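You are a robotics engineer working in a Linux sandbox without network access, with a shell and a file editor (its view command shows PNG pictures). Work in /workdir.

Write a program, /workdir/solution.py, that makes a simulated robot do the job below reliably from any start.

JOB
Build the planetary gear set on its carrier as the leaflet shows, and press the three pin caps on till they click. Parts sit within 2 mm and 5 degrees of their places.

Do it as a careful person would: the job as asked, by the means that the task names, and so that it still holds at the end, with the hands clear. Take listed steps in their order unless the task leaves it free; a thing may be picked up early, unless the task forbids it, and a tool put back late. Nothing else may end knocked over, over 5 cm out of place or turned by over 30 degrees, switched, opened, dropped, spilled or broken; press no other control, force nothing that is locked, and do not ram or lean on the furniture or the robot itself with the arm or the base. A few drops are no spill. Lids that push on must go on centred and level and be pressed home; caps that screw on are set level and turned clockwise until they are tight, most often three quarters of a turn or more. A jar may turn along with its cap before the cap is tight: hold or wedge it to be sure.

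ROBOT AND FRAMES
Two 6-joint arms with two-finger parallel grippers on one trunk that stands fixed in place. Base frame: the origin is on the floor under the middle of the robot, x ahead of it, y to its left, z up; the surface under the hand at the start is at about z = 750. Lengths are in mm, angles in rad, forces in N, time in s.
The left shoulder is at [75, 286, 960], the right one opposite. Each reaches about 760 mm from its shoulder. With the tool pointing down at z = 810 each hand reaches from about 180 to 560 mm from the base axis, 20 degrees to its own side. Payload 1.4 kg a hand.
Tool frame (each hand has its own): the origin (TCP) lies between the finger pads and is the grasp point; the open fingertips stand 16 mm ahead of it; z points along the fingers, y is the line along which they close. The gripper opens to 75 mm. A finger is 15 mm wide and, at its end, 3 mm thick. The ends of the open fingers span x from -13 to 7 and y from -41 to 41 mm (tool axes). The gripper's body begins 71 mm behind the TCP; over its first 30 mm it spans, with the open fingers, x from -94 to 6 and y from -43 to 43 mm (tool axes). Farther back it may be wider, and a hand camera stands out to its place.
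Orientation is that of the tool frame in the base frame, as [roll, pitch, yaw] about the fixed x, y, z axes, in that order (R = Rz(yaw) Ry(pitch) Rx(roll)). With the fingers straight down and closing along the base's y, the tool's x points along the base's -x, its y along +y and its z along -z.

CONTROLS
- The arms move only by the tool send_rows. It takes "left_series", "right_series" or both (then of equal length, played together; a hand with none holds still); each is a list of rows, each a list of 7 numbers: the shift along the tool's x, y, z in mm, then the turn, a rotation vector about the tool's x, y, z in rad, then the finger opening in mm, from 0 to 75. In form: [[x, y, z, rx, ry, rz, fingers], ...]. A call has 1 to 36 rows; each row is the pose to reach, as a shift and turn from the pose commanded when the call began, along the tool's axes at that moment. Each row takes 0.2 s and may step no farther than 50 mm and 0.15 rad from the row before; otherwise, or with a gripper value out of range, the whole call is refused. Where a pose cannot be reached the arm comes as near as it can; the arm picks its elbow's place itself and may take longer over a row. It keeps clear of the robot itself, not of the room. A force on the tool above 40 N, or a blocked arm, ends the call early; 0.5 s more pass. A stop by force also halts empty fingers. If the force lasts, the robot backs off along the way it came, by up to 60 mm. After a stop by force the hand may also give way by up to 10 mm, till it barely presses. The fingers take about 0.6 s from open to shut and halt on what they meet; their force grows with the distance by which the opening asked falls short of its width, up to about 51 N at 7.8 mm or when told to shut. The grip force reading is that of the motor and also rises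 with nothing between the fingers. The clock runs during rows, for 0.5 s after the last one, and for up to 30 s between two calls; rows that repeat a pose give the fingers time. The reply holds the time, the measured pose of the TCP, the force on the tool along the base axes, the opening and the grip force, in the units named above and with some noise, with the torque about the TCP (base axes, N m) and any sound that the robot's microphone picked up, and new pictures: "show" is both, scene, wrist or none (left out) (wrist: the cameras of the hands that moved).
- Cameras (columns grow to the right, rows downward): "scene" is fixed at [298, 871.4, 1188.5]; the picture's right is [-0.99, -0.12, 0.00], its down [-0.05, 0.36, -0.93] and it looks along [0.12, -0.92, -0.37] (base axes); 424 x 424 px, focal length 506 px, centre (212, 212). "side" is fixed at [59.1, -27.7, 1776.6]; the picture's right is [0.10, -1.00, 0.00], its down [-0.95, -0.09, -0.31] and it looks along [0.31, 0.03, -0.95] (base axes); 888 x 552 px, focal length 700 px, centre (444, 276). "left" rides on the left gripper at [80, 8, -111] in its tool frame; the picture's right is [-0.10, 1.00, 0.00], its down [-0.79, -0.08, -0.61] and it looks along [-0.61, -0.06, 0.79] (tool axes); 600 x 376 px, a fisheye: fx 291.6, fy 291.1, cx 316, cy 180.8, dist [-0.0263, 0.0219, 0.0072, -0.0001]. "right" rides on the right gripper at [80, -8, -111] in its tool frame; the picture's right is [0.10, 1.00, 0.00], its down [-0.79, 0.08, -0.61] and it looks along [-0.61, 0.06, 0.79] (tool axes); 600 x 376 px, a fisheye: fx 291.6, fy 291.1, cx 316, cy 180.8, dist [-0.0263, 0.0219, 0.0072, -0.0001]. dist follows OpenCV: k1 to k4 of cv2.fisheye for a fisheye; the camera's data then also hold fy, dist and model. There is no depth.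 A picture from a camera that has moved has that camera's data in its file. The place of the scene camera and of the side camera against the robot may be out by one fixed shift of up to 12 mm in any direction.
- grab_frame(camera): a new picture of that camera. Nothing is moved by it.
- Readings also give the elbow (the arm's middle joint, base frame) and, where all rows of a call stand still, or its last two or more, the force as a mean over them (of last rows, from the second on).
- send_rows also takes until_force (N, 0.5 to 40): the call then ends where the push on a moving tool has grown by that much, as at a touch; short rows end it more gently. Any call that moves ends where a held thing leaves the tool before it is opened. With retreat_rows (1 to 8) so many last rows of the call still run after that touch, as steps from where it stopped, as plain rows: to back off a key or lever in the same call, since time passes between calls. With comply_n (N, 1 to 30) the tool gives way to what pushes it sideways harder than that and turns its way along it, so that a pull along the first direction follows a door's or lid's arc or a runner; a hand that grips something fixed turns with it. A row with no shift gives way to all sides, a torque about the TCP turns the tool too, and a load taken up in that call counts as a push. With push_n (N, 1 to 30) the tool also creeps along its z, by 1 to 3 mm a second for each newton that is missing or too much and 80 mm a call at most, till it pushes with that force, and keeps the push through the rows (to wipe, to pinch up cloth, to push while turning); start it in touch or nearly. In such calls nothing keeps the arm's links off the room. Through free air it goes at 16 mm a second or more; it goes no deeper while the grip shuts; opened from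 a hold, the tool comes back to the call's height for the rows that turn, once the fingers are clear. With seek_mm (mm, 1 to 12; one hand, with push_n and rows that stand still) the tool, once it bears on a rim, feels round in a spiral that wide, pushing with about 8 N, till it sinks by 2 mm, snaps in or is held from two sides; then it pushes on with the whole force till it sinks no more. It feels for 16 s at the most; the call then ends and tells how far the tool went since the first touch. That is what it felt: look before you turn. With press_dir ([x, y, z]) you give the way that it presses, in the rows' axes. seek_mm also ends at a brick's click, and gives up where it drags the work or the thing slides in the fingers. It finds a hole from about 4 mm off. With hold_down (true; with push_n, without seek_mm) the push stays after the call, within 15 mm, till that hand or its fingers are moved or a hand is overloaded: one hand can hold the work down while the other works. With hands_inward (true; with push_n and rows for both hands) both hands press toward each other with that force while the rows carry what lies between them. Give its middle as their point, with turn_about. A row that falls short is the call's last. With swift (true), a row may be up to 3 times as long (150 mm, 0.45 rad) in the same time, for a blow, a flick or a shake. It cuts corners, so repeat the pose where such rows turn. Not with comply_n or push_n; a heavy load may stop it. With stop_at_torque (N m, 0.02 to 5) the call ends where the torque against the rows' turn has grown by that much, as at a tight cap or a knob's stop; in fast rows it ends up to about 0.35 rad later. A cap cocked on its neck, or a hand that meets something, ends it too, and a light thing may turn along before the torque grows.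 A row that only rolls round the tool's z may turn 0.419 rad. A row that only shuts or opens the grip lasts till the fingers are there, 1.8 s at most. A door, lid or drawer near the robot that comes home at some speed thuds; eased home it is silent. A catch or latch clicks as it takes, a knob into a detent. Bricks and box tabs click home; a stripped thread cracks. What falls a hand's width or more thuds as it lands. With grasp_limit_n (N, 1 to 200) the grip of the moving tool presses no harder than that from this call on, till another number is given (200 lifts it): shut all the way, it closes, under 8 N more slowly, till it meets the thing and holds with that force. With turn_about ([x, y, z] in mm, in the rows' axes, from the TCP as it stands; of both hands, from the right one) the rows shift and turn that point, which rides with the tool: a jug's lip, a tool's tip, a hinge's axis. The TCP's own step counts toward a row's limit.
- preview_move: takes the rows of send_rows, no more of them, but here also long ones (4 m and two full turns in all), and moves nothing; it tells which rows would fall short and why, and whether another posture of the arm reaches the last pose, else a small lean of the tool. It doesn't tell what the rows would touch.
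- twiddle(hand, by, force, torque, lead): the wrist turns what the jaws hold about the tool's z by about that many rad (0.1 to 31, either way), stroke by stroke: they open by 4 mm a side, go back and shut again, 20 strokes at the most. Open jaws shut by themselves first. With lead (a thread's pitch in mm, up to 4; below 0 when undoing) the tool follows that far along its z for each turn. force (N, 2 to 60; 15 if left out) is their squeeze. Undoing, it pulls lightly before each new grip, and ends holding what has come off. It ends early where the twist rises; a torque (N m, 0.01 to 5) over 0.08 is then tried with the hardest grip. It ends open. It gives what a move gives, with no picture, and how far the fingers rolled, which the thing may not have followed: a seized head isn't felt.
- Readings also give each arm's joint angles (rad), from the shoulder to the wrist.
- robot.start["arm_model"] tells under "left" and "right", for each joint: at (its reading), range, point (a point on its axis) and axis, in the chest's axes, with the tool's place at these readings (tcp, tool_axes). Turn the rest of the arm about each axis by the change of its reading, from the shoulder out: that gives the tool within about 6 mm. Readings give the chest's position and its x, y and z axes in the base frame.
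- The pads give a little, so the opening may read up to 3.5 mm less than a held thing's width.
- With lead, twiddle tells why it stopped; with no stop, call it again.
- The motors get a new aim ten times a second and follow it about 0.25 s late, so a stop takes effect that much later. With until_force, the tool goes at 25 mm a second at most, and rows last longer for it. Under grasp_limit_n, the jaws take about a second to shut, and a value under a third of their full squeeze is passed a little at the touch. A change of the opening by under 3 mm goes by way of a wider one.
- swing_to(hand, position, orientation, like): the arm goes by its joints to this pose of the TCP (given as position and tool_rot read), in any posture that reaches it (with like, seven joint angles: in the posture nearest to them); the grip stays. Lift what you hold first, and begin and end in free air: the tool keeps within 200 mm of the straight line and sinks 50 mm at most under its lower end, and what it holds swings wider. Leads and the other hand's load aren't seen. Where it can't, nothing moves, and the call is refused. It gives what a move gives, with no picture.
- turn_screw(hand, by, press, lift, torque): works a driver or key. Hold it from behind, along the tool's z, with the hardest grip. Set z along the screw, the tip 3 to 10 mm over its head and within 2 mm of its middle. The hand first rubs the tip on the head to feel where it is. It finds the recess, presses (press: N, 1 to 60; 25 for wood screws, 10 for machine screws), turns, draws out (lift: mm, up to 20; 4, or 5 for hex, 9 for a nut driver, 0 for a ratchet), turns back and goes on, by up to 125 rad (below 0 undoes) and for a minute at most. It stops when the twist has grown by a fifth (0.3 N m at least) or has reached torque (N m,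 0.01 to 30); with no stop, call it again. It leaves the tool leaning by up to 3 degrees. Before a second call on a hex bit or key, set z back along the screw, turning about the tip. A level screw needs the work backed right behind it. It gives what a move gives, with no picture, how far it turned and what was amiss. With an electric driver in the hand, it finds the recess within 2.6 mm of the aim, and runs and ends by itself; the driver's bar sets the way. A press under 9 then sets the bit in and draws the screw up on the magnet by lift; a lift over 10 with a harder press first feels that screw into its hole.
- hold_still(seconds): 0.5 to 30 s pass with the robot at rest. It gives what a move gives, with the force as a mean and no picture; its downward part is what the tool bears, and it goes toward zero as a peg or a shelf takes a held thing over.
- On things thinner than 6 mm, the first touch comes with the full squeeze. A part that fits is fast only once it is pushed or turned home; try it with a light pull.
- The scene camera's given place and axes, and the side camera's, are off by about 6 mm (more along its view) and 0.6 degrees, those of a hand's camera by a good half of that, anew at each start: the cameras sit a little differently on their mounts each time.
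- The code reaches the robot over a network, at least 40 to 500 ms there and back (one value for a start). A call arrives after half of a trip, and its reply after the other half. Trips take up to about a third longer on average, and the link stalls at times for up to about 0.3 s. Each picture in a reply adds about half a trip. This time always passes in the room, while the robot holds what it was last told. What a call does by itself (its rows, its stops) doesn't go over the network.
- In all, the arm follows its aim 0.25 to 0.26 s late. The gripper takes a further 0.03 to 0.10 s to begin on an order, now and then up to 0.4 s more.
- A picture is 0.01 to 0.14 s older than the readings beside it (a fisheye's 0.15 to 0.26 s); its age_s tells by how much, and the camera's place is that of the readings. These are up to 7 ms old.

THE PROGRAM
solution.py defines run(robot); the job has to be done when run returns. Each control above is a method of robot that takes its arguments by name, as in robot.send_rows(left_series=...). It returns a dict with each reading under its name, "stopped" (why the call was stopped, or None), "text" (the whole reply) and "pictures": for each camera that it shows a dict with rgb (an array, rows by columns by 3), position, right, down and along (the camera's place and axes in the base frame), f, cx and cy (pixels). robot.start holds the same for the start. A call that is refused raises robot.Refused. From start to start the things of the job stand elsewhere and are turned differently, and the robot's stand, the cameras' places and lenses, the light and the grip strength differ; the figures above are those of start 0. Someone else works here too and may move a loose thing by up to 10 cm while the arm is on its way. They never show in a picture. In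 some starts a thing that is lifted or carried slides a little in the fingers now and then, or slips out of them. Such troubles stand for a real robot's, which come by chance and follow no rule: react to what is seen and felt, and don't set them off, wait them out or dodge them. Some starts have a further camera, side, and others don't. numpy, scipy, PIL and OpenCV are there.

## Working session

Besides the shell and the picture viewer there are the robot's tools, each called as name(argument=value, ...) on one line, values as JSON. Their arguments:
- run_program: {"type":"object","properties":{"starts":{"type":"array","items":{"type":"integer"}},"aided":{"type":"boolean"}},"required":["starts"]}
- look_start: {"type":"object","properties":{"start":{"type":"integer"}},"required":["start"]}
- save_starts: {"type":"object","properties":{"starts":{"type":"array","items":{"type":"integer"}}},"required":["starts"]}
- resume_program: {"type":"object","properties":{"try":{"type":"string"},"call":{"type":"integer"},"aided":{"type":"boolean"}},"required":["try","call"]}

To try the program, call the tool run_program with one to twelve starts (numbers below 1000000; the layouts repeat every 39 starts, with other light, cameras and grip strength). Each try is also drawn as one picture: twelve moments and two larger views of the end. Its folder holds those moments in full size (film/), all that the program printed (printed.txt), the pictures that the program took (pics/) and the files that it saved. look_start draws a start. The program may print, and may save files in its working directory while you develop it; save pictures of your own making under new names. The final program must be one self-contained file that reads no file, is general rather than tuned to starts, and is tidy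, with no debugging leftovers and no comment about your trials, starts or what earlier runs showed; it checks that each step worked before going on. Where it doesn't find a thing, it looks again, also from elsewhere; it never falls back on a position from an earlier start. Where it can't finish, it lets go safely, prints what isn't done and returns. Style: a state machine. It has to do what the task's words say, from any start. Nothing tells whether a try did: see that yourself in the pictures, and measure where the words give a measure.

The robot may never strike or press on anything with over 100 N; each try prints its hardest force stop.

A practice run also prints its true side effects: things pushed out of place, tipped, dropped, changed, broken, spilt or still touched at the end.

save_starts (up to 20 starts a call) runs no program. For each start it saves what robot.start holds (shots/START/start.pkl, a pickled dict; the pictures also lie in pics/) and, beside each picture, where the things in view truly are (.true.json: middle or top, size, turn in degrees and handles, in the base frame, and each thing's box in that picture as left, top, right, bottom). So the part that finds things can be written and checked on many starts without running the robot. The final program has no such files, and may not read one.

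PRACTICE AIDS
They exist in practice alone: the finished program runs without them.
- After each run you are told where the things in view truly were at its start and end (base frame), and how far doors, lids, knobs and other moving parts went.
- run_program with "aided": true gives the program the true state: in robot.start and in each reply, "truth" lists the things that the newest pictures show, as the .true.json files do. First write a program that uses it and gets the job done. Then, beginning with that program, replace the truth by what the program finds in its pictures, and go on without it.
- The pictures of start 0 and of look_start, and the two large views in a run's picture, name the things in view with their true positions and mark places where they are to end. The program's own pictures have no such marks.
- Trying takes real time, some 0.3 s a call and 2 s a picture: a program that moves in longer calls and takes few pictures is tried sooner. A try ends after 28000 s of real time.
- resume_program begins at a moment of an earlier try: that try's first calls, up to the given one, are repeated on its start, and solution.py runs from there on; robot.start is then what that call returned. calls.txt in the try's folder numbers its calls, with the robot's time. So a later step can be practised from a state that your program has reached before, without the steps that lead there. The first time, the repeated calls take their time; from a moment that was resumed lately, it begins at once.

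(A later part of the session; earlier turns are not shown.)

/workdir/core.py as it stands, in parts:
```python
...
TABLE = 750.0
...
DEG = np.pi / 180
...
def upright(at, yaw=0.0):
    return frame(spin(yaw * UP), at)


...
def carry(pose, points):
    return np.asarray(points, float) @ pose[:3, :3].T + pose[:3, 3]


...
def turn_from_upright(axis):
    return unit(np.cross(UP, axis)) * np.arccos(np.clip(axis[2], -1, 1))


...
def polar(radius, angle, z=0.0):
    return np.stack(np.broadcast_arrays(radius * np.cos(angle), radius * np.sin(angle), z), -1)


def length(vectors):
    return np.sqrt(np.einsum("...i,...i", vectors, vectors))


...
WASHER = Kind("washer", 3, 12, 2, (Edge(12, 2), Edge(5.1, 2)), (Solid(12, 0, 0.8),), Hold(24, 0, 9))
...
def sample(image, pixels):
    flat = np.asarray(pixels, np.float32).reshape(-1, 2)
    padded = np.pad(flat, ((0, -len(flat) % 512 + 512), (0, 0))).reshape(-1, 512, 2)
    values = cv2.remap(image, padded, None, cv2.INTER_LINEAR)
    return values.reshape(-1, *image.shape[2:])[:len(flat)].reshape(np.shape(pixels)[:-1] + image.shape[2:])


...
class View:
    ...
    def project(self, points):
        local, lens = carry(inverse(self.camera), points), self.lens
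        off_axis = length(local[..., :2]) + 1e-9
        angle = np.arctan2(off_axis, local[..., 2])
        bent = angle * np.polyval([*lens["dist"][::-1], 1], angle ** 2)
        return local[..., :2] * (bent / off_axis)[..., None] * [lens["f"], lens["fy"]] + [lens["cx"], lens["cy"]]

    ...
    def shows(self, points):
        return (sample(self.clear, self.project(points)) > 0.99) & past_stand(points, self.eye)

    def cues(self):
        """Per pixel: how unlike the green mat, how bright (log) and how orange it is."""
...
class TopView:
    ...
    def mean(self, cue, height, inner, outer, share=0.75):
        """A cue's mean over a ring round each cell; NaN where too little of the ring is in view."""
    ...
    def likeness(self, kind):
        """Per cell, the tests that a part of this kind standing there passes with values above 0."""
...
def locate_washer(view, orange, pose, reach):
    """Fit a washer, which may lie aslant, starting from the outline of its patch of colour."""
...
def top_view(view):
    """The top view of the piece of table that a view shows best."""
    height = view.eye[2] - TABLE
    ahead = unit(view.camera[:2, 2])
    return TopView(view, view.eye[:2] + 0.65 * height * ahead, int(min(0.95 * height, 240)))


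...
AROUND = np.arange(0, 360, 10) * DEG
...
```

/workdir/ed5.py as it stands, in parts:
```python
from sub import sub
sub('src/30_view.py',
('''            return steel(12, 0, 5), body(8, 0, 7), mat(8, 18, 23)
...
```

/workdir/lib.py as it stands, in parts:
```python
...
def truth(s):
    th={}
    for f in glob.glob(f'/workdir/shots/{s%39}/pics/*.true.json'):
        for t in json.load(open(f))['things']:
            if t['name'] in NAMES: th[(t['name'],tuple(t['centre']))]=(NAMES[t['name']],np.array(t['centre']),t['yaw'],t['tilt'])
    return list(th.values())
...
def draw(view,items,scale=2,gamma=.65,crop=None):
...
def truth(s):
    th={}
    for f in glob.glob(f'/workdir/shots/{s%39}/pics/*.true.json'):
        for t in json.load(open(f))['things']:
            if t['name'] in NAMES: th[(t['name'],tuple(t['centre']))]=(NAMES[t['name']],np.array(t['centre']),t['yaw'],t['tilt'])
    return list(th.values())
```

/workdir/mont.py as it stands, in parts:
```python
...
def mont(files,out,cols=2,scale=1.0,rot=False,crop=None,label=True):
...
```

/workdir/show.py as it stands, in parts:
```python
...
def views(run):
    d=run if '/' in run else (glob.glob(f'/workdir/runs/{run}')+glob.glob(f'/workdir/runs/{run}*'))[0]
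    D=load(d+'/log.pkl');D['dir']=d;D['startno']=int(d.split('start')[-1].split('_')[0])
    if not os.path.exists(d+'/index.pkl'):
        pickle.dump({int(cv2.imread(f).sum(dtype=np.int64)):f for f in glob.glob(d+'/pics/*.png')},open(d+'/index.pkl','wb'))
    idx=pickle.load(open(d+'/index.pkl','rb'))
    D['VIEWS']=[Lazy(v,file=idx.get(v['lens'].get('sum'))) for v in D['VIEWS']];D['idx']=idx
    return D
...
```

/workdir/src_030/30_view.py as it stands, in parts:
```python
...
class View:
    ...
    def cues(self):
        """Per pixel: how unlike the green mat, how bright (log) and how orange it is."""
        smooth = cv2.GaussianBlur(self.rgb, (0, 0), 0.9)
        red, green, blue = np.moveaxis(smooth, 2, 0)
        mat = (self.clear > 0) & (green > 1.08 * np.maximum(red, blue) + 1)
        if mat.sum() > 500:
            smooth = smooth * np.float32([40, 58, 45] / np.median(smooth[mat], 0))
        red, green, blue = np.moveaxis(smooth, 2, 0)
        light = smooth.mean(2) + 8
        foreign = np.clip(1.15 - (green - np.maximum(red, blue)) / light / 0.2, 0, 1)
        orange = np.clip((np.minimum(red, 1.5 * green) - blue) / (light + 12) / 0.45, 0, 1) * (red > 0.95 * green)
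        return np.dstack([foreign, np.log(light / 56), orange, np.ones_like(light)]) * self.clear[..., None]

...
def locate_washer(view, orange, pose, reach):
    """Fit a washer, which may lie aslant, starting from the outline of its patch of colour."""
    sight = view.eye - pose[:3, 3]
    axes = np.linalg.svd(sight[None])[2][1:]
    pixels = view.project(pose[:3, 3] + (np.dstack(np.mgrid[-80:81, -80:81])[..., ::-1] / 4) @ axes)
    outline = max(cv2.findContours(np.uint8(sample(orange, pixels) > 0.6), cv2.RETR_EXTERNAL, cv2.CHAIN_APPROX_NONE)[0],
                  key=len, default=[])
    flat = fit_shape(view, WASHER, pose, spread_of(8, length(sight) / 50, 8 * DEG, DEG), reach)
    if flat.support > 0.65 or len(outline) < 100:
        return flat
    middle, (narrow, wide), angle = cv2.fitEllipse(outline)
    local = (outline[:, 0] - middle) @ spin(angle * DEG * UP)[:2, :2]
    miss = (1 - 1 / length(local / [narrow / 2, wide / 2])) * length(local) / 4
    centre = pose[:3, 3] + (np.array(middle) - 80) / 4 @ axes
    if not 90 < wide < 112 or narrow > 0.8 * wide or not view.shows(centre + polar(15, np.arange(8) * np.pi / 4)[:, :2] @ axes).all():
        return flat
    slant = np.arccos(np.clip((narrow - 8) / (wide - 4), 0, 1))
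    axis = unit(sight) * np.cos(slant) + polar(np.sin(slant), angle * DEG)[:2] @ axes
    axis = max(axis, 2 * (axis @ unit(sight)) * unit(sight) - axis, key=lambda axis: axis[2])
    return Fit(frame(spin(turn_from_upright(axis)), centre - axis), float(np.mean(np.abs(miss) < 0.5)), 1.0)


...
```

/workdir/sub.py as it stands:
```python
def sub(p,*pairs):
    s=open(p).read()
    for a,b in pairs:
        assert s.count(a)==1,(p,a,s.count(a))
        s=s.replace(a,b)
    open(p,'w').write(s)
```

```bash
cd /workdir; python3 show.py runs/031_start347 n:305-333 2; cat lib.py; cat src/debug.py
```

```text
8
import glob,pickle,json,time,sys
from mont import mont
_src=''.join(open(f).read() for f in sorted(glob.glob('/workdir/src/[0-9]*.py')))
open('/workdir/core.py','w').write(_src)
from core import *
exec(open('/workdir/src/debug.py').read())
np.set_printoptions(precision=2,suppress=True,linewidth=170)
NAMES={'pinion washer':WASHER,'needle bearing':BEARING,'planet pinion':PLANET,'sun pinion':SUN,'ring gear':RING,'carrier spider':SPIDER,'pin cap':CAP,'planet carrier':CARRIER}
def truth(s):
    th={}
    for f in glob.glob(f'/workdir/shots/{s%39}/pics/*.true.json'):
        for t in json.load(open(f))['things']:
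            if t['name'] in NAMES: th[(t['name'],tuple(t['centre']))]=(NAMES[t['name']],np.array(t['centre']),t['yaw'],t['tilt'])
    return list(th.values())
def rawview(o,h):
    j=o['pictures'][h];T=frame(Rotation.from_euler('xyz',o[h+'_tool_rot']).as_matrix(),o[h+'_position'])
    C=frame(Rotation.from_matrix(np.array([j['right'],j['down'],j['along']]).T).as_matrix(),j['position'])
    return View(j,T,inverse(T)@C,o[h+'_width'])
def draw(view,items,scale=2,gamma=.65,crop=None):
    im=np.clip(255*(view.rgb[...,::-1]/255)**gamma,0,255).astype(np.uint8)
    im=cv2.resize(im,None,fx=scale,fy=scale,interpolation=cv2.INTER_CUBIC)
    for it in items:
        shape,pose=it[:2];txt=it[2] if len(it)>2 else ''
        p=trace_edges(view,shape.edges,shape.solids,pose)[0]
        for u in view.project(carry(pose,p)):
            u=np.round((u+.5)*scale-.5).astype(int);cv2.circle(im,tuple(map(int,u)),1 if scale>3 else 0,(255,0,255),-1)
        u=view.project(pose[:3,3])*scale
        if txt: cv2.putText(im,txt,(int(u[0])+12,int(u[1])),0,.4,(0,255,255))
    if crop: im=im[crop[1]*scale:crop[3]*scale,crop[0]*scale:crop[2]*scale]
    return np.ascontiguousarray(im)
class Fake:
    def __init__(s,st): s.start=st
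def replay(run):
    D=pickle.load(open(f'runs/{run}/log.pkl','rb'));W=World();A={h:Arm(Fake(D['start']),h,W) for h in HANDS}
    def view(h,i):
        o=D['LOG'][i]['o'];A[h]._note(o);return A[h].view_of(o['pictures'][h])
    return D,W,A,view
CARRIERS={}
def truth(s):
    th={}
    for f in glob.glob(f'/workdir/shots/{s%39}/pics/*.true.json'):
        for t in json.load(open(f))['things']:
            if t['name'] in NAMES: th[(t['name'],tuple(t['centre']))]=(NAMES[t['name']],np.array(t['centre']),t['yaw'],t['tilt'])
    return list(th.values())


# ---- development hooks
import pickle, time, io, os
LOG = []
np.set_printoptions(precision=2, suppress=True, linewidth=170)
def bare(lens): return {k: v for k, v in lens.items() if k != 'rgb'}
class Spy:
    def __init__(s, r): s.r = r; s.start = r.start; s.Refused = r.Refused; s.n = 0
    def __getattr__(s, name):
        f = getattr(s.r, name)
        def call(**kw):
            o = f(**kw); s.n += 1
            for pic in o.get('pictures', {}).values(): pic['sum'] = int(pic['rgb'].sum(dtype=np.int64))
            LOG.append(dict(name=name, kw=kw, o=dict(o, pictures={k: bare(v) for k, v in o.get('pictures', {}).items()}), n=s.n, t=time.time()))
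            extra = [l for l in o.get('text', '').split('\n') if not l.startswith(('time:', 'left_', 'right_', 'chest', 'left joints', 'right joints')) and l.strip()]
            if extra: note('   ', {k: v for k, v in kw.items() if 'series' not in k}, ' | '.join(extra)[:200])
            return o
        return call
def _names():
    g = globals(); d = {id(v): k for k, v in g.items() if isinstance(v, (type, Kind)) and k[0] != '_' and getattr(v, '__module__', __name__) == __name__}
    d.update({id(s): ('step', i) for i, s in enumerate(LEAFLET)}); return d
def dump(obj, path):
    names = _names()
    class P(pickle.Pickler):
        def persistent_id(s, o):
            if isinstance(o, Spy): return 'ROBOT'
            return names.get(id(o))
    with open(path, 'wb') as f: P(f, 2).dump(obj)
def load(path, robot=None):
    class U(pickle.Unpickler):
        def persistent_load(s, k):
            if k == 'ROBOT': return robot
            if isinstance(k, tuple): return LEAFLET[k[1]]
            return globals()[k]
    return U(open(path, 'rb')).load()
VIEWS = []
def keep(tag, view, *items):
    """Remember a view with the shapes fitted in it."""
    VIEWS.append(dict(tag=tag, lens=bare(view.lens), tool=view.tool.copy(), mount=view.mount, opening=view.opening, items=list(items), n=LOG[-1]['n'] if LOG else 0))
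def save(**kw): dump(dict(LOG=LOG, VIEWS=VIEWS, **kw), 'log.pkl')
NOTES = []
def note(*a, show=False):
    t = ' '.join(str(x) for x in a); t = '%d %s' % (LOG[-1]['n'] if LOG else 0, t)
    with open('notes.txt', 'a') as f: f.write(t + '\n')
    if show: print(t)
def say(*a): note('*', *a)
CK = None
def checkpoint(job, state):
    note('STATE', state.__name__)
    if state.__name__ in ('choose', 'place'): dump((job, state.__name__), 'ck_%d.pkl' % job.robot.n)
```

View /workdir/v/a.png

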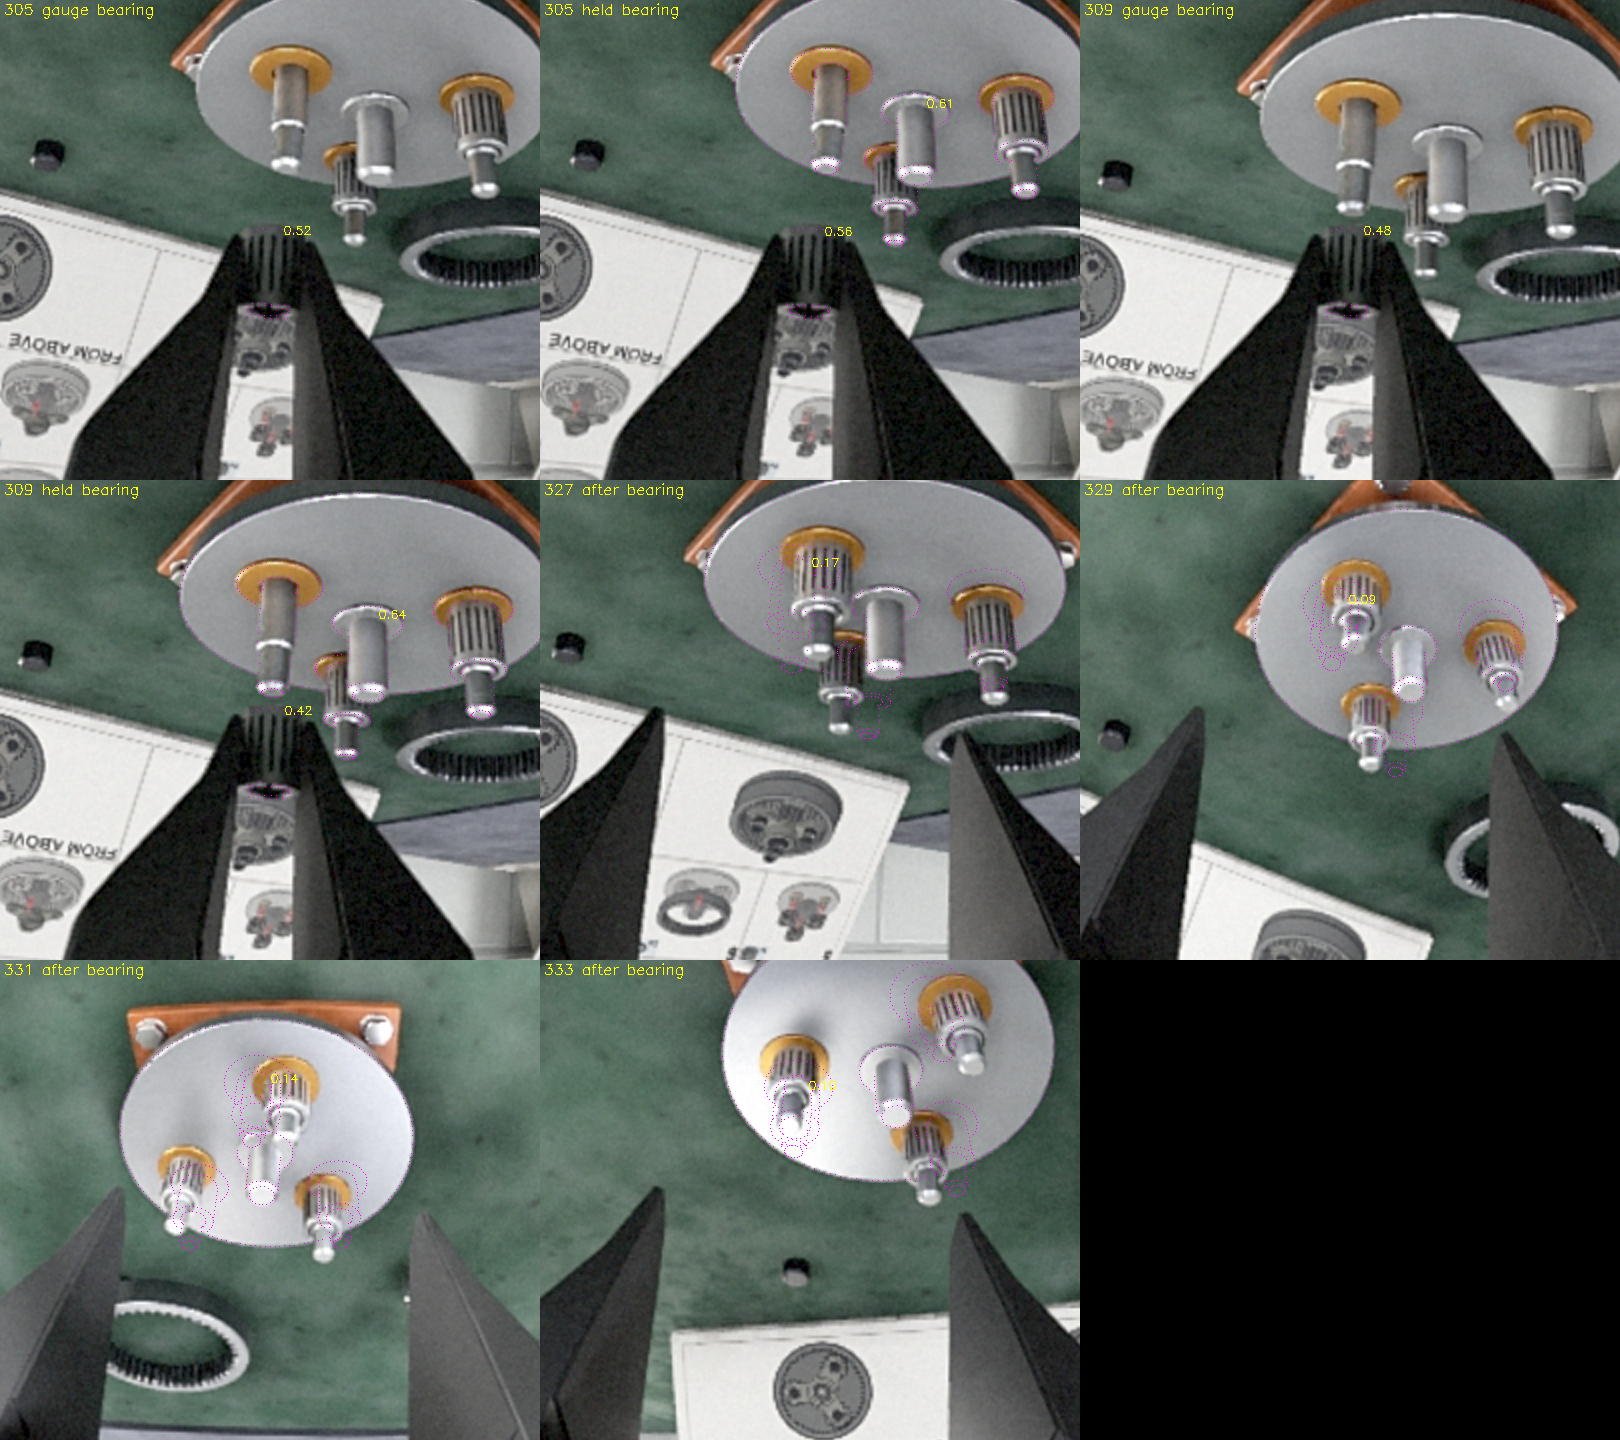

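```bash
cd /workdir; cut -c1-200 runs/031_start349/notes.txt | grep -v "descend\|mount\|calib" | grep -v "map [bcprs]" | head -100; python3 -c "
from lib import *
for t in truth(349): print(t[0].name,t[1],t[2],t[3])"
```

```text
26 STATE survey
71 map washer [ 354.37 -105.78  750.62] 4.0 [ 0.39 -0.71  0.  ]
71 map washer [ 264.37 -120.    750.75] 4.0 [-0.26  0.14  0.  ]
71 STATE choose
71 STATE inspect
75 inspected washer [ 354.49 -106.07  750.56] 4.0 [ 0.18 -0.4   0.  ] 2
75 STATE pick
75 * STEP 0 washer [ 354.49 -106.07  750.56] left lean 10 pick 310 put 350 cost 3.6 
77 pregrasp washer [ 2.08 -0.15  0.09] 0.88 1.00
82 gripped 22.2 [ 0.61 -0.85  2.63] held [ 4.44  0.   19.02]
83 gauge [ 0.5  -0.   -0.11] [-0.12 -0.46  0.02] 0.74 0.78
85 STATE place
85 low 0.15 [835, 835, 835, 835, 834, 834, 834, 837, 848, 853, 853, 853, 853, 853, 853] high 878
87 held 0.0:0.64 [-0.14 -0.07] [-0.07 -0.55 -0.  ]
87 carrier [0.74 1.17 0.3 ] [-0.05 -0.11 -0.01] 0.73 0.82
90 held -0.0:0.65 [-0.09 -0.02] [-0.11 -0.38 -0.  ]
90 carrier [-0.69 -0.6  -0.31] [ 0.08  0.01 -0.2 ] 0.75 0.78
98 *   lowered to -0.7 [-0.21 -1.04 -0.84] [ 0.1 -0.1  3.1]
101 STATE check
103 carrier [ 0.01 -0.95  0.38] [0.01 0.02 0.09] 0.66 0.85
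103 seated? washer base 0.66 0.2:0.61 0.79
103 STATE choose
103 STATE inspect
107 inspected washer [ 264.52 -120.55  750.83] 4.0 [-0.92  0.9   0.  ] 2
107 STATE pick
107 * STEP 1 washer [ 264.52 -120.55  750.83] left lean 10 pick 300 put 330 cost 3.4 
109 pregrasp washer [ 1.87  1.17 -0.01] 0.04 1.00
109 SETBACK the washer is no longer there
109 STATE recover
109 STATE choose
109 STATE inspect
116 inspected washer [ 264.42 -120.44  750.82] 1.7 [-0.92  0.9   0.  ] 0
116 * not confirmed washer [ 264.42 -120.44] 1.7 0
116 STATE choose
116 STATE search
116 * SEARCH washer [ 264.42 -120.44  750.  ]
123 STATE choose
123 STATE inspect
128 inspected washer [251.49 -60.6  750.26] 4.0 [-0.62  1.99  0.  ] 2
128 STATE pick
128 * STEP 1 washer [251.49 -60.6  750.26] left lean 0 pick 320 put 330 cost 3.0 
130 pregrasp washer [-0.71 -0.03 -0.07] 0.78 1.00
135 gripped 22.4 [-0.42 -0.42  2.3 ] held [ 0.07  0.   18.22]
136 gauge [ 0.27  0.12 -0.03] [-0.05 -0.35  0.  ] 0.69 0.72
138 STATE place
138 low 0.56 [830, 830, 830, 830, 830, 830, 835, 849, 849, 849, 849, 849, 849] high 872
140 held -0.3:0.60 [-0.04 -0.02] [-0.12 -0.01  0.  ]
140 carrier [-0.56  1.6   0.1 ] [-0.03  0.2   0.29] 0.76 0.43
143 held -0.2:0.62 [-0.04  0.13] [-0.27 -0.17 -0.  ]
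143 carrier [-0.03 -0.65 -0.17] [-0.02 -0.12  0.13] 0.72 0.39
151 *   lowered to -0.2 [-0.3   0.03 -0.15] [0.2 0.  4.8]
154 STATE check
156 carrier [-0.13  0.23  0.71] [ 0.06  0.15 -0.39] 0.72 0.84
156 seated? washer base 0.72 -0.6:0.64 0.78
156 STATE choose
156 STATE inspect
159 inspected washer [ 296.01 -354.63  750.  ] -0.3 [-1.39 -6.74  0.  ] 0
159 * not confirmed washer [ 296.01 -354.63] -0.3 0
159 STATE choose
159 STATE search
159 * SEARCH washer [ 296.01 -354.63  750.  ]
165 STATE choose
165 STATE inspect
168 inspected washer [315.05  -7.83 750.  ] -0.7 [ 4.09 46.01 -0.  ] 0
168 * not confirmed washer [315.05  -7.83] -0.7 0
168 STATE choose
168 STATE search
168 * SEARCH washer [315.05  -7.83 750.  ]
174 STATE choose
174 * SURVEY for washer
174 STATE survey
219 map washer [ 525.87 -346.3   750.  ] 0.5 [ 0.41 -5.63  0.  ]
219 map washer [377.29 315.32 750.  ] 0.7 [-1.36 -8.8   0.  ]
219 STATE choose
219 STATE inspect
221 inspected washer [377.29 315.32 750.  ] -0.1 [-1.36 -8.8   0.  ] 0
221 * not confirmed washer [377.29 315.32] -0.1 0
221 STATE choose
221 STATE search
221 * SEARCH washer [377.29 315.32 750.  ]
227 STATE choose
227 STATE inspect
230 inspected washer [ 525.87 -346.3   750.  ] -0.3 [ 0.41 -5.63  0.  ] 0
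230 * not confirmed washer [ 525.87 -346.3 ] -0.3 0
230 STATE choose
230 STATE search
230 * SEARCH washer [ 525.87 -346.3   750.  ]
236 STATE choose
236 * SURVEY for washer
236 STATE survey
283 STATE choose
283 * SURVEY for washer
283 STATE survey
329 STATE choose
329 * SURVEY for washer
329 STATE give_up
329 STATE finish
washer [332. -14. 760.] -100.0 52
bearing [441. -55. 760.] 97.0 0
planet [409.   1. 760.] -50.0 0
washer [ 369. -105.  751.] -62.0 0
bearing [258.  15. 760.] 105.0 0
planet [222. -63. 760.] -170.0 0
washer [ 279. -118.  751.] -66.0 0
bearing [493. -55. 760.] -3.0 0
planet [ 416. -255.  760.] -170.0 0
sun [276. 284. 773.] -115.0 0
ring [487. 333. 759.] 97.0 0
spider [369. 344. 758.] -178.0 0
cap [282. 104. 755.] 8.0 0
cap [ 431. -133.  755.] -12.0 0
cap [493.  75. 755.] 153.0 0
carrier [395. 115. 786.] -90.0 0
```

```bash
cd /workdir; python3 - <<'E'
from show import *
D=views('runs/031_start349');V=D['VIEWS']
P=np.array([319,-14,760.])
ims=[]
for v in V:
    if v['tag'] not in('observe',): continue
    w=v['view']
    if w.shows(P[None])[0] and length(w.eye-P)<330:
        u=w.project(P).astype(int)
        if u[0]<40 or u[0]>560 or u[1]<30 or u[1]>250: continue
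        im=draw(w,v['items'],4,crop=(u[0]-30,u[1]-30,u[0]+30,u[1]+30));cv2.putText(im,'%d d%d'%(v['n'],length(w.eye-P)),(3,14),0,.5,(0,255,255));ims.append(im)
print(len(ims));mont(ims[:28],'v/a.png',cols=7)
E
```

```text
31
```

View /workdir/v/a.png

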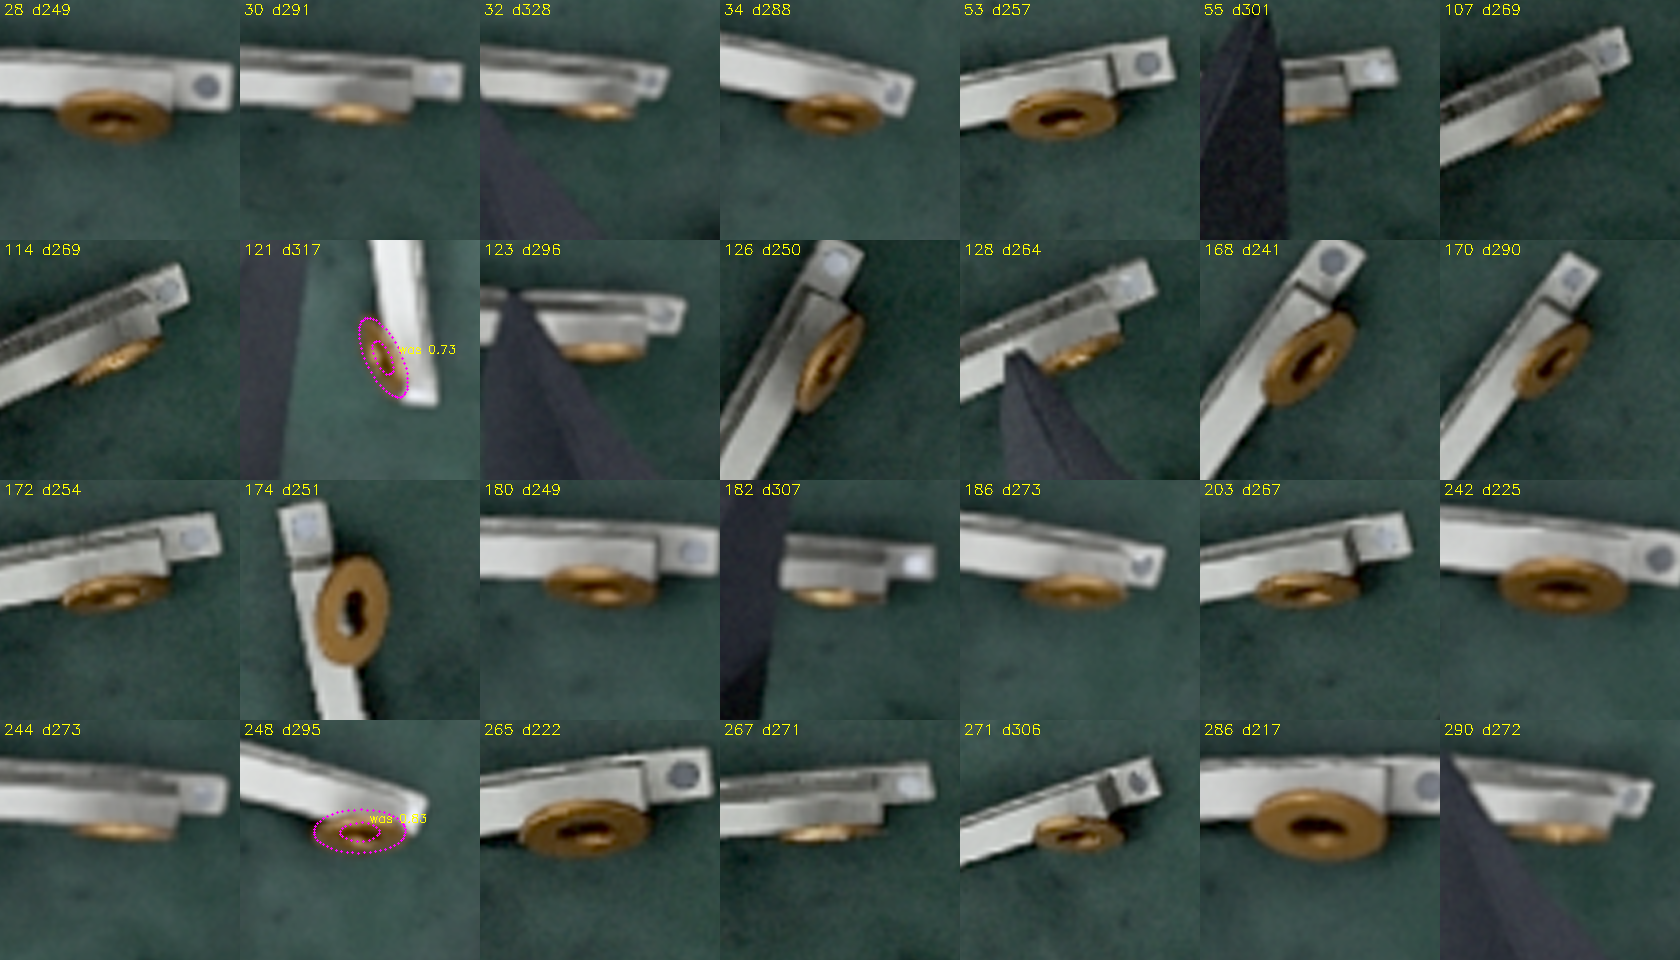

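```bash
cd /workdir; cat > w1.py <<'E'
from show import *
D=views('runs/031_start349');V=D['VIEWS']
P=np.array([319,-14,760.])
ims=[]
for v in V:
    if v['tag'] not in('observe',): continue
    w=v['view']
    if w.shows(P[None])[0] and length(w.eye-P)<330:
        u=w.project(P).astype(int)
        if u[0]<40 or u[0]>560 or u[1]<30 or u[1]>250: continue
        top=top_view(w)
        t=np.minimum(np.nan_to_num(top.likeness(WASHER),nan=-1),1.5)
        near=length(top.cells-P[:2])<18
        if not near.any(): continue
        sc=np.where(near,t.min(0),-9);c=np.unravel_index(sc.argmax(),sc.shape)
        pose=upright([*top.cells[c],TABLE])
        fit=locate_washer(w,top.cues[...,2],pose,np.ceil(1+1500/length(pose[:3,3]-w.eye)))
        print(v['n'],t[:,c[0],c[1]],top.steep[c],'fit %.2f'%fit.support,fit.pose[:3,3],turn_from_upright(fit.pose[:3,2])/DEG)
        o=cv2.resize(np.uint8(255*top.cues[...,2])[u[1]-30:u[1]+30,u[0]-30:u[0]+30],None,fx=4,fy=4,interpolation=0);im=np.dstack([o]*3);cv2.putText(im,'%d d%d'%(v['n'],length(w.eye-P)),(3,14),0,.5,(0,255,255));ims.append(im)
print(len(ims));mont(ims[:28],'v/a.png',cols=7)
E
OMP_NUM_THREADS=1 python3 w1.py; ls -d runs/*start* | awk -F start '{ if ($2%39==37) print $0}'
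```

```text
28 [1.07 0.23 0.47] True fit 0.32 [316.6  -16.61 748.92] [ 0.16  4.11 -0.  ]
30 [0.33 0.05 0.64] True fit 0.29 [314.01  -1.9  749.56] [ 1.23  3.17 -0.  ]
32 [0.81 0.17 0.62] True fit 0.24 [311.26  -9.77 749.01] [-4.07  3.03  0.  ]
34 [1.12 0.16 0.52] True fit 0.26 [316.43 -13.69 749.07] [ 0.8   1.67 -0.  ]
53 [1.13 0.19 0.58] True fit 0.26 [315.58 -20.55 749.4 ] [-2.96  0.77  0.  ]
55 [0.63 0.65 1.15] True fit 0.41 [314.87 -12.37 750.1 ] [-1.31  2.36  0.  ]
107 [0.37 0.11 0.81] True fit 0.41 [317.05  -2.57 748.38] [-0.01  6.81  0.  ]
114 [0.63 0.13 0.77] True fit 0.34 [316.72  -2.89 749.43] [-0.07  6.03  0.  ]
121 [0.9  0.21 0.71] True fit 0.77 [315.18  -7.31 748.  ] [ 4.09 45.79 -0.  ]
123 [0.92 0.31 0.79] True fit 0.37 [312.61  -6.58 752.83] [ 5.07  1.32 -0.  ]
126 [0.21 0.08 0.81] True fit 0.24 [312.98  -3.4  751.13] [-2.82 -0.13  0.  ]
128 [0.65 0.48 0.99] True fit 0.38 [315.92  -6.84 748.16] [-0.3   6.37  0.  ]
168 [1.19 0.1  0.49] True fit 0.38 [315.61 -16.5  752.11] [ 0.13 -2.63  0.  ]
170 [0.23 0.06 0.74] True fit 0.44 [316.26  -1.98 749.69] [ 3.57  0.89 -0.  ]
172 [1.07 0.14 0.52] True fit 0.26 [315.55 -16.06 751.41] [-2.28  2.52  0.  ]
174 [1.26 0.19 0.54] True fit 0.25 [311.97 -20.13 749.13] [-0.1   2.75  0.  ]
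180 [1.11 0.12 0.37] True fit 0.25 [312.16 -16.79 747.89] [-0.24  7.76  0.  ]
182 [1.11 0.2  0.54] True fit 0.34 [313.34 -16.65 751.2 ] [-3.65  2.64  0.  ]
186 [1.06 0.18 0.47] True fit 0.28 [313.42 -11.72 749.39] [-0.21  5.39  0.  ]
203 [1.09 0.13 0.49] True fit 0.37 [311.34 -21.38 749.89] [-3.76  6.13  0.  ]
242 [1.1  0.24 0.5 ] True fit 0.29 [314.51 -12.86 750.78] [ 0.63  2.08 -0.  ]
244 [0.34 0.05 0.66] True fit 0.25 [312.89  -2.03 748.21] [-1.91  4.87  0.  ]
248 [0.91 0.16 0.7 ] True fit 0.80 [317.82  -6.57 747.42] [ 5.78 44.11 -0.  ]
265 [1.14 0.19 0.62] True fit 0.34 [315.54 -18.24 750.59] [-0.78 -2.78  0.  ]
267 [0.17 0.11 0.73] True fit 0.34 [314.87  -3.9  751.24] [-3.46 -1.47  0.  ]
271 [1.11 0.36 0.65] True fit 0.28 [315.85 -23.38 749.05] [-2.83  0.19  0.  ]
286 [1.21 0.19 0.38] True fit 0.24 [315.25 -16.2  750.18] [-0.88  1.3   0.  ]
290 [0.68 0.13 0.68] True fit 0.34 [315.66  -3.76 749.04] [ 2.46  3.24 -0.  ]
292 [1.14 0.24 0.59] True fit 0.28 [316.57 -12.15 750.71] [ 1.45  2.07 -0.  ]
311 [1.14 0.16 0.51] True fit 0.34 [314.45 -20.35 751.44] [-0.33  5.37  0.  ]
313 [ 0.95 -0.2   0.32] True fit 0.34 [313.46 -19.68 752.01] [-2.12 -1.62  0.  ]
31
runs/021_start232
runs/031_start349
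```

View /workdir/v/a.png

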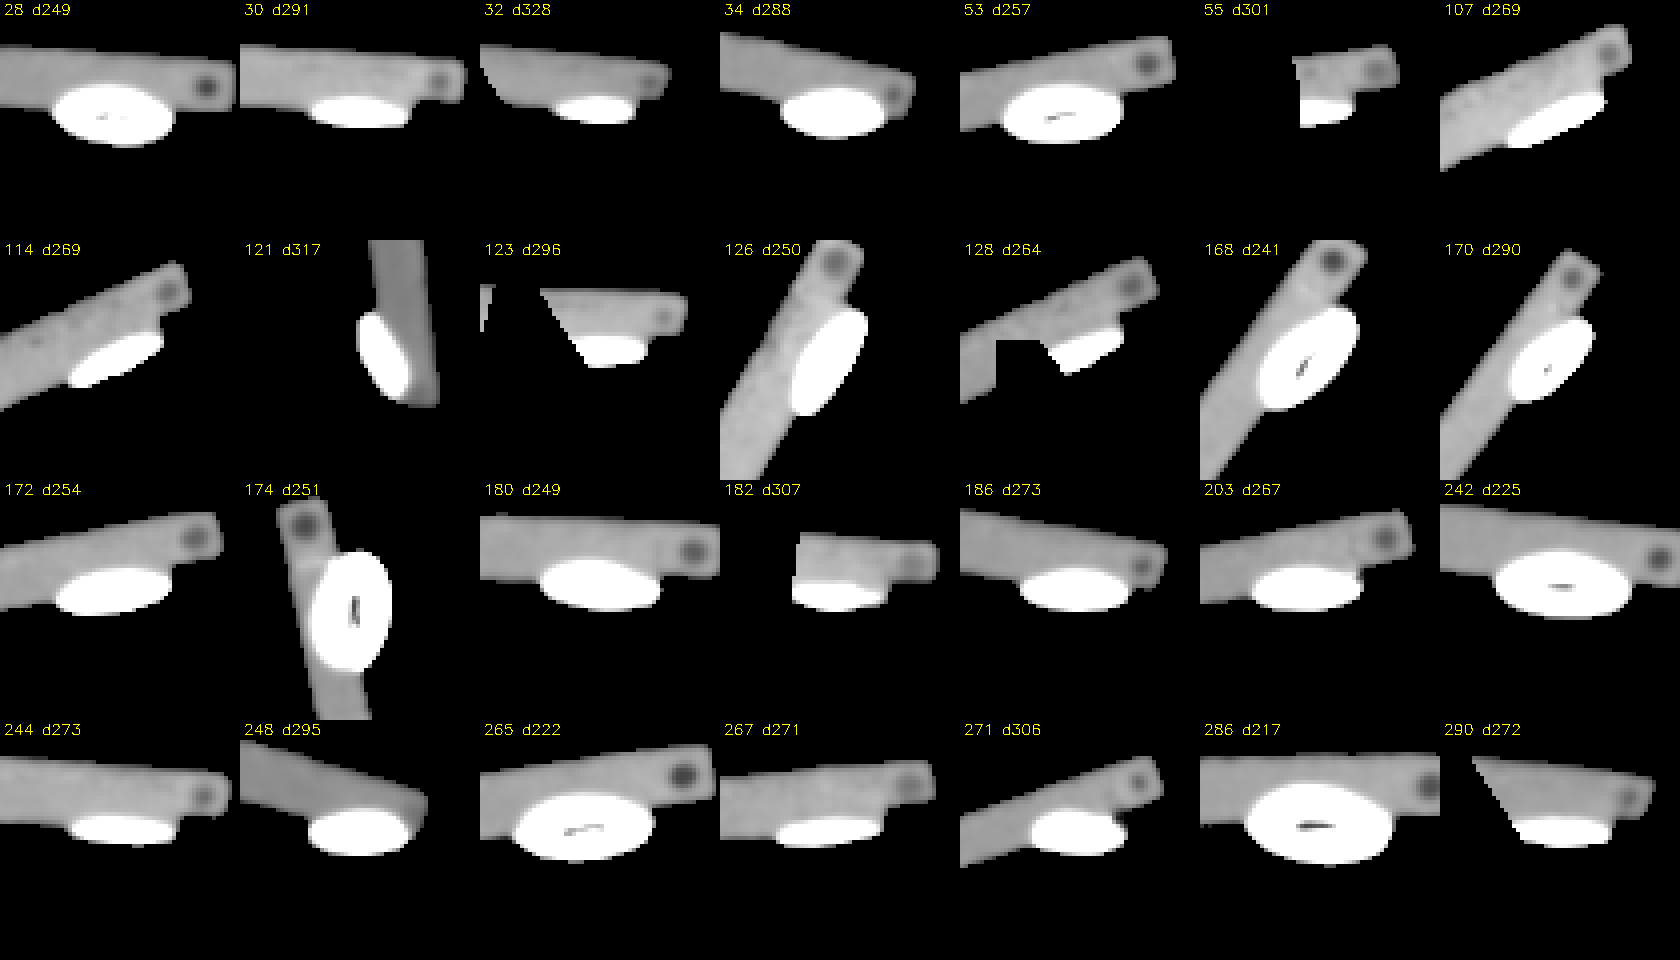

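```bash
cd /workdir; cat > w2.py <<'E'
from show import *
import sys
def cues(w):
    smooth=cv2.GaussianBlur(w.rgb,(0,0),.9);r,g,b=np.moveaxis(smooth,2,0)
    mat=(w.clear>0)&(g>1.08*np.maximum(r,b)+1)
    m=np.median(smooth[mat],0) if mat.sum()>500 else np.array([40,58,45.])
    out=[]
    for s in (smooth*np.float32(48/m.mean()),smooth*np.float32([40,58,45]/m)):
        r,g,b=np.moveaxis(s,2,0);l=s.mean(2)+8
        out.append((np.minimum(r,1.5*g)-b)/(l+12)/.45)
    return np.dstack(out).astype(np.float32),m
for d in sorted(glob.glob('runs/031_start*')+glob.glob('runs/027_start*')+glob.glob('runs/025_start*')+glob.glob('runs/024_start*')):
    try: D=views(d)
    except Exception as e: print(d,e);continue
    W=[];C=[];M=[];Pl=[]
    for v in D['VIEWS']:
        try:
            if v['tag']=='after washer':
                w=v['view'];c,m=cues(w);M.append(m)
                p=carry(v['items'][1][1],polar(9,AROUND,2));W.append(np.median(sample(c,w.project(p)),0))
                p=carry(v['items'][0][1],polar(52,AROUND,0));p=p[w.shows(p)];C.append(np.median(sample(c,w.project(p)),0))
            if v['tag']=='after planet':
                w=v['view'];c,m=cues(w)
                p=carry(v['items'][1][1],polar(10.3,AROUND));Pl.append(np.percentile(sample(c,w.project(p)),90,axis=0))
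        except Exception as e: pass
    if W: print(d[5:],'mat',np.mean(M,0).round(),'washer min',np.min(W,0),'face max',np.max(C,0),'planet',np.max(Pl,0) if Pl else '')
E
OMP_NUM_THREADS=1 timeout 550 python3 w2.py
```

```text
024_start242 mat [50. 68. 55.] washer min [1.13 1.06] face max [ 0.01 -0.03] planet [0.06 0.05]
024_start250 mat [24. 39. 32.] washer min [2.16 2.12] face max [0.03 0.02] planet [0.14 0.15]
024_start253 mat [48. 68. 51.] washer min [2.12 2.13] face max [ 0.03 -0.08] planet [0.11 0.02]
024_start254 mat [49. 69. 53.] washer min [1.38 1.3 ] face max [-0.16 -0.23] planet [ 0.04 -0.01]
024_start256 mat [53. 68. 50.] washer min [1.9  1.61] face max [ 0.05 -0.31] planet [0.27 0.04]
024_start257 mat [37. 53. 39.] washer min [2.16 2.14] face max [ 0.12 -0.07] planet [0.24 0.04]
024_start258 mat [48. 67. 50.] washer min [1.67 1.55] face max [-0.05 -0.18] planet [0.15 0.05]
024_start261 mat [34. 47. 34.] washer min [1.6  1.39] face max [ 0.19 -0.1 ] planet [0.2 0.1]
024_start262 mat [47. 64. 52.] washer min [0.99 0.95] face max [-0.05 -0.07] planet [0.04 0.04]
024_start266 mat [38. 56. 45.] washer min [1.93 2.01] face max [-0.12  0.01] planet [-0.01  0.01]
024_start268 mat [32. 44. 31.] washer min [2.1 2.1] face max [-0.03 -0.32] planet [0.3  0.12]
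024_start269 mat [39. 49. 35.] washer min [1.7  1.64] face max [ 0.42 -0.02] planet [0.39 0.06]
025_start277 mat [43. 63. 50.] washer min [1.68 1.71] face max [-0.14 -0.1 ] planet [-0.01  0.01]
025_start285 mat [36. 48. 35.] washer min [2.13 2.1 ] face max [ 0.21 -0.15] planet [ 0.2  -0.06]
025_start290 mat [45. 64. 53.] washer min [2.03 2.1 ] face max [-0.08  0.01] planet [-0.01  0.07]
025_start299 mat [46. 61. 47.] washer min [2.   2.06] face max [ 0.04 -0.11] planet [0.18 0.06]
025_start300 mat [35. 50. 38.] washer min [1.84 1.75] face max [0.03 0.  ] planet [0.03 0.  ]
025_start301 mat [42. 62. 51.] washer min [1.96 2.08] face max [-0.07 -0.03] planet [-0.05  0.09]
025_start309 mat [52. 65. 48.] washer min [1.82 1.73] face max [ 0.35 -0.13] planet [0.32 0.11]
025_start311 mat [35. 50. 37.] washer min [2.19 2.19] face max [ 0.11 -0.  ] planet 
027_start311 mat [36. 52. 38.] washer min [2.18 2.18] face max [0.11 0.01] planet [0.32 0.07]
027_start312 mat [43. 59. 47.] washer min [2.07 2.12] face max [-0.03 -0.03] planet [0.14 0.14]
027_start313 mat [33. 52. 43.] washer min [2.13 2.09] face max [-0.21  0.07] planet [-0.06  0.14]
027_start315 mat [41. 53. 40.] washer min [1.97 2.06] face max [ 0.09 -0.16] planet 
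027_start317 mat [42. 58. 47.] washer min [2.06 2.12] face max [0.03 0.05] planet [0.1  0.11]
027_start318 mat [36. 48. 34.] washer min [2.09 2.1 ] face max [ 0.21 -0.13] planet [0.26 0.  ]
027_start319 mat [36. 52. 39.] washer min [2.09 2.11] face max [-0.06 -0.16] planet [ 0.06 -0.  ]
027_start320 mat [66. 87. 64.] washer min [1.82 1.55] face max [ 0.15 -0.14] planet [0.31 0.16]
027_start322 mat [57. 72. 53.] washer min [1.98 1.77] face max [ 0.1  -0.31] planet [0.21 0.03]
027_start324 mat [41. 52. 35.] washer min [2.   1.68] face max [ 0.36 -0.13] planet [0.37 0.1 ]
027_start338 mat [39. 54. 44.] washer min [2.01 2.09] face max [-0.04 -0.03] planet [0.06 0.09]
027_start339 mat [49. 65. 50.] washer min [1.27 0.98] face max [ 0.17 -0.02] planet [ 0.02 -0.01]
031_start341 mat [43. 55. 41.] washer min [2.03 2.14] face max [ 0.22 -0.13] planet [0.3  0.05]
031_start342 mat [37. 50. 37.] washer min [1.77 1.57] face max [ 0.07 -0.15] planet [0.18 0.  ]
031_start343 mat [35. 48. 37.] washer min [2.08 2.02] face max [-0.12 -0.22] planet [0.14 0.08]
031_start344 mat [30. 42. 32.] washer min [2.21 2.21] face max [ 0.06 -0.03] planet 
031_start345 mat [35. 49. 35.] washer min [2.18 2.17] face max [ 0.03 -0.21] planet [0.25 0.06]
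031_start346 mat [36. 48. 35.] washer min [2.08 2.07] face max [-0.07 -0.34] planet [0.22 0.01]
031_start347 mat [40. 59. 48.] washer min [2.11 2.19] face max [-0.08  0.06] planet 
031_start348 mat [41. 56. 45.] washer min [2.08 2.08] face max [ 0.07 -0.01] planet [0.01 0.04]
031_start349 mat [23. 40. 35.] washer min [2.16 2.1 ] face max [-0.4   0.19] planet 
031_start353 mat [38. 63. 56.] washer min [1.98 1.99] face max [-0.31  0.1 ] planet [-0.25  0.24]
031_start355 mat [38. 54. 43.] washer min [1.93 1.91] face max [-0.18 -0.19] planet [ 0.16 -0.06]
031_start360 mat [36. 49. 36.] washer min [2.09 2.13] face max [ 0.01 -0.23] planet [0.24 0.07]
```

```bash
cd /workdir; python3 - <<'E'
from sub import sub
sub('src/30_view.py',
('''        if mat.sum() > 500:
            smooth = smooth * np.float32([40, 58, 45] / np.median(smooth[mat], 0))
        red, green, blue = np.moveaxis(smooth, 2, 0)
        light = smooth.mean(2) + 8
''','''        gains = np.float32([40, 58, 45] / np.median(smooth[mat], 0) if mat.sum() > 500 else [1, 1, 1])
        red, green, blue = np.moveaxis(smooth * gains, 2, 0)
        light = (red + green + blue) / 3 + 8
'''),
('''        orange = np.clip((np.minimum(red, 1.5 * green) - blue)''','''        blue = blue * max(1.0, float(gains[0] / gains[2])) ** 0.5      # a cold light tints the mat more than pale things
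        orange = np.clip((np.minimum(red, 1.5 * green) - blue)'''),
('sample(orange, pixels) > 0.6)','sample(orange, pixels) > 0.75)'))
E
OMP_NUM_THREADS=1 python3 w1.py; python3 - <<'E'
from lib import *
for s in range(39):
    for t in truth(s):
        if t[3]>3 or (t[0] is WASHER and t[1][2]>753): print(s,t[0].name,t[1],t[2],t[3])
E
```

```text
28 [0.73 0.51 0.51] True fit 1.00 [318.22 -16.99 750.97] [ 0.81 51.44 -0.  ]
30 [0.64 0.37 0.35] True fit 0.86 [318.66 -15.58 753.35] [-1.52 44.05  0.  ]
32 [0.62 0.52 0.53] True fit 0.32 [314.2  -11.53 749.11] [ 0.19  0.81 -0.  ]
34 [0.84 0.54 0.55] True fit 0.90 [318.68 -12.47 750.97] [-0.78 50.27  0.  ]
53 [0.94 0.55 0.56] True fit 0.93 [317.33 -21.01 750.21] [-0.16 51.18  0.  ]
55 [0.3  0.79 1.04] True fit 0.31 [314.93 -11.43 749.65] [-3.02  3.78  0.  ]
107 [0.72 0.4  0.59] True fit 0.85 [320.76 -13.68 752.49] [-0.73 47.47  0.  ]
114 [0.68 0.46 0.58] True fit 0.83 [321.43 -13.07 752.19] [-0.74 45.93  0.  ]
121 [0.79 0.56 0.59] True fit 0.79 [315.42  -9.46 750.53] [ 0.78 50.59 -0.  ]
123 [0.59 0.6  0.77] True fit 0.25 [311.33 -10.2  749.67] [-3.24 -0.59  0.  ]
126 [0.88 0.44 0.65] True fit 0.81 [318.7  -16.46 751.43] [ 0.04 47.81 -0.  ]
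128 [0.57 0.65 0.69] True fit 0.31 [312.92 -13.26 748.32] [ 5.77  0.44 -0.  ]
168 [0.92 0.5  0.52] True fit 0.88 [316.8  -17.9  750.69] [ 0.31 51.15 -0.  ]
170 [0.94 0.48 0.53] True fit 0.89 [317.68 -17.95 750.6 ] [ 0.11 50.1  -0.  ]
172 [0.76 0.53 0.53] True fit 0.98 [318.82 -16.45 751.64] [ 0.72 49.95 -0.  ]
174 [1.17 0.53 0.54] True fit 0.87 [314.6  -20.5  749.69] [-1.03 53.15  0.  ]
180 [0.66 0.46 0.41] True fit 0.82 [317.16 -16.34 752.15] [ 0.32 50.33 -0.  ]
182 [0.68 0.56 0.54] True fit 0.34 [313.34 -16.65 751.2 ] [-3.65  2.64  0.  ]
186 [0.75 0.52 0.54] True fit 0.92 [318.47 -12.53 751.11] [-0.54 49.34  0.  ]
203 [0.78 0.5  0.51] True fit 0.93 [316.79 -20.91 751.5 ] [ 0.28 49.65 -0.  ]
242 [0.85 0.54 0.54] True fit 0.98 [316.44 -13.35 750.22] [ 0.03 52.22 -0.  ]
244 [0.63 0.38 0.38] True fit 0.96 [319.05 -14.09 752.91] [-0.75 44.88  0.  ]
248 [0.85 0.49 0.56] True fit 0.93 [318.07  -8.82 750.42] [ 0.6  49.24 -0.  ]
265 [0.91 0.56 0.62] True fit 0.96 [316.64 -18.8  750.52] [ 0.4  51.49 -0.  ]
267 [0.66 0.41 0.43] True fit 0.89 [319.29 -19.15 752.98] [-2.03 45.68  0.  ]
271 [0.87 0.59 0.62] True fit 0.85 [316.98 -22.35 751.15] [-0.63 48.61  0.  ]
286 [0.99 0.45 0.43] True fit 0.94 [316.34 -16.93 750.44] [-0.05 52.12  0.  ]
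290 [0.58 0.51 0.65] True fit 0.29 [314.8  -10.69 749.64] [ 0.53  1.72 -0.  ]
292 [0.93 0.59 0.62] True fit 0.99 [317.09 -11.85 750.16] [-0.03 51.91  0.  ]
311 [0.96 0.51 0.51] True fit 0.90 [315.34 -22.21 750.17] [-0.21 51.88  0.  ]
313 [0.57 0.29 0.32] True fit 0.34 [313.46 -19.68 752.01] [-2.12 -1.62  0.  ]
31
10 washer [373. -15. 762.] -91.0 0
12 washer [428. -91. 756.] -90.0 28
13 washer [ 375. -158.  762.] -100.0 0
21 washer [ 382. -107.  760.] -96.0 52
26 washer [ 374. -176.  753.] -61.0 10
30 washer [424. -97. 762.] -94.0 0
37 washer [332. -14. 760.] -100.0 52
```

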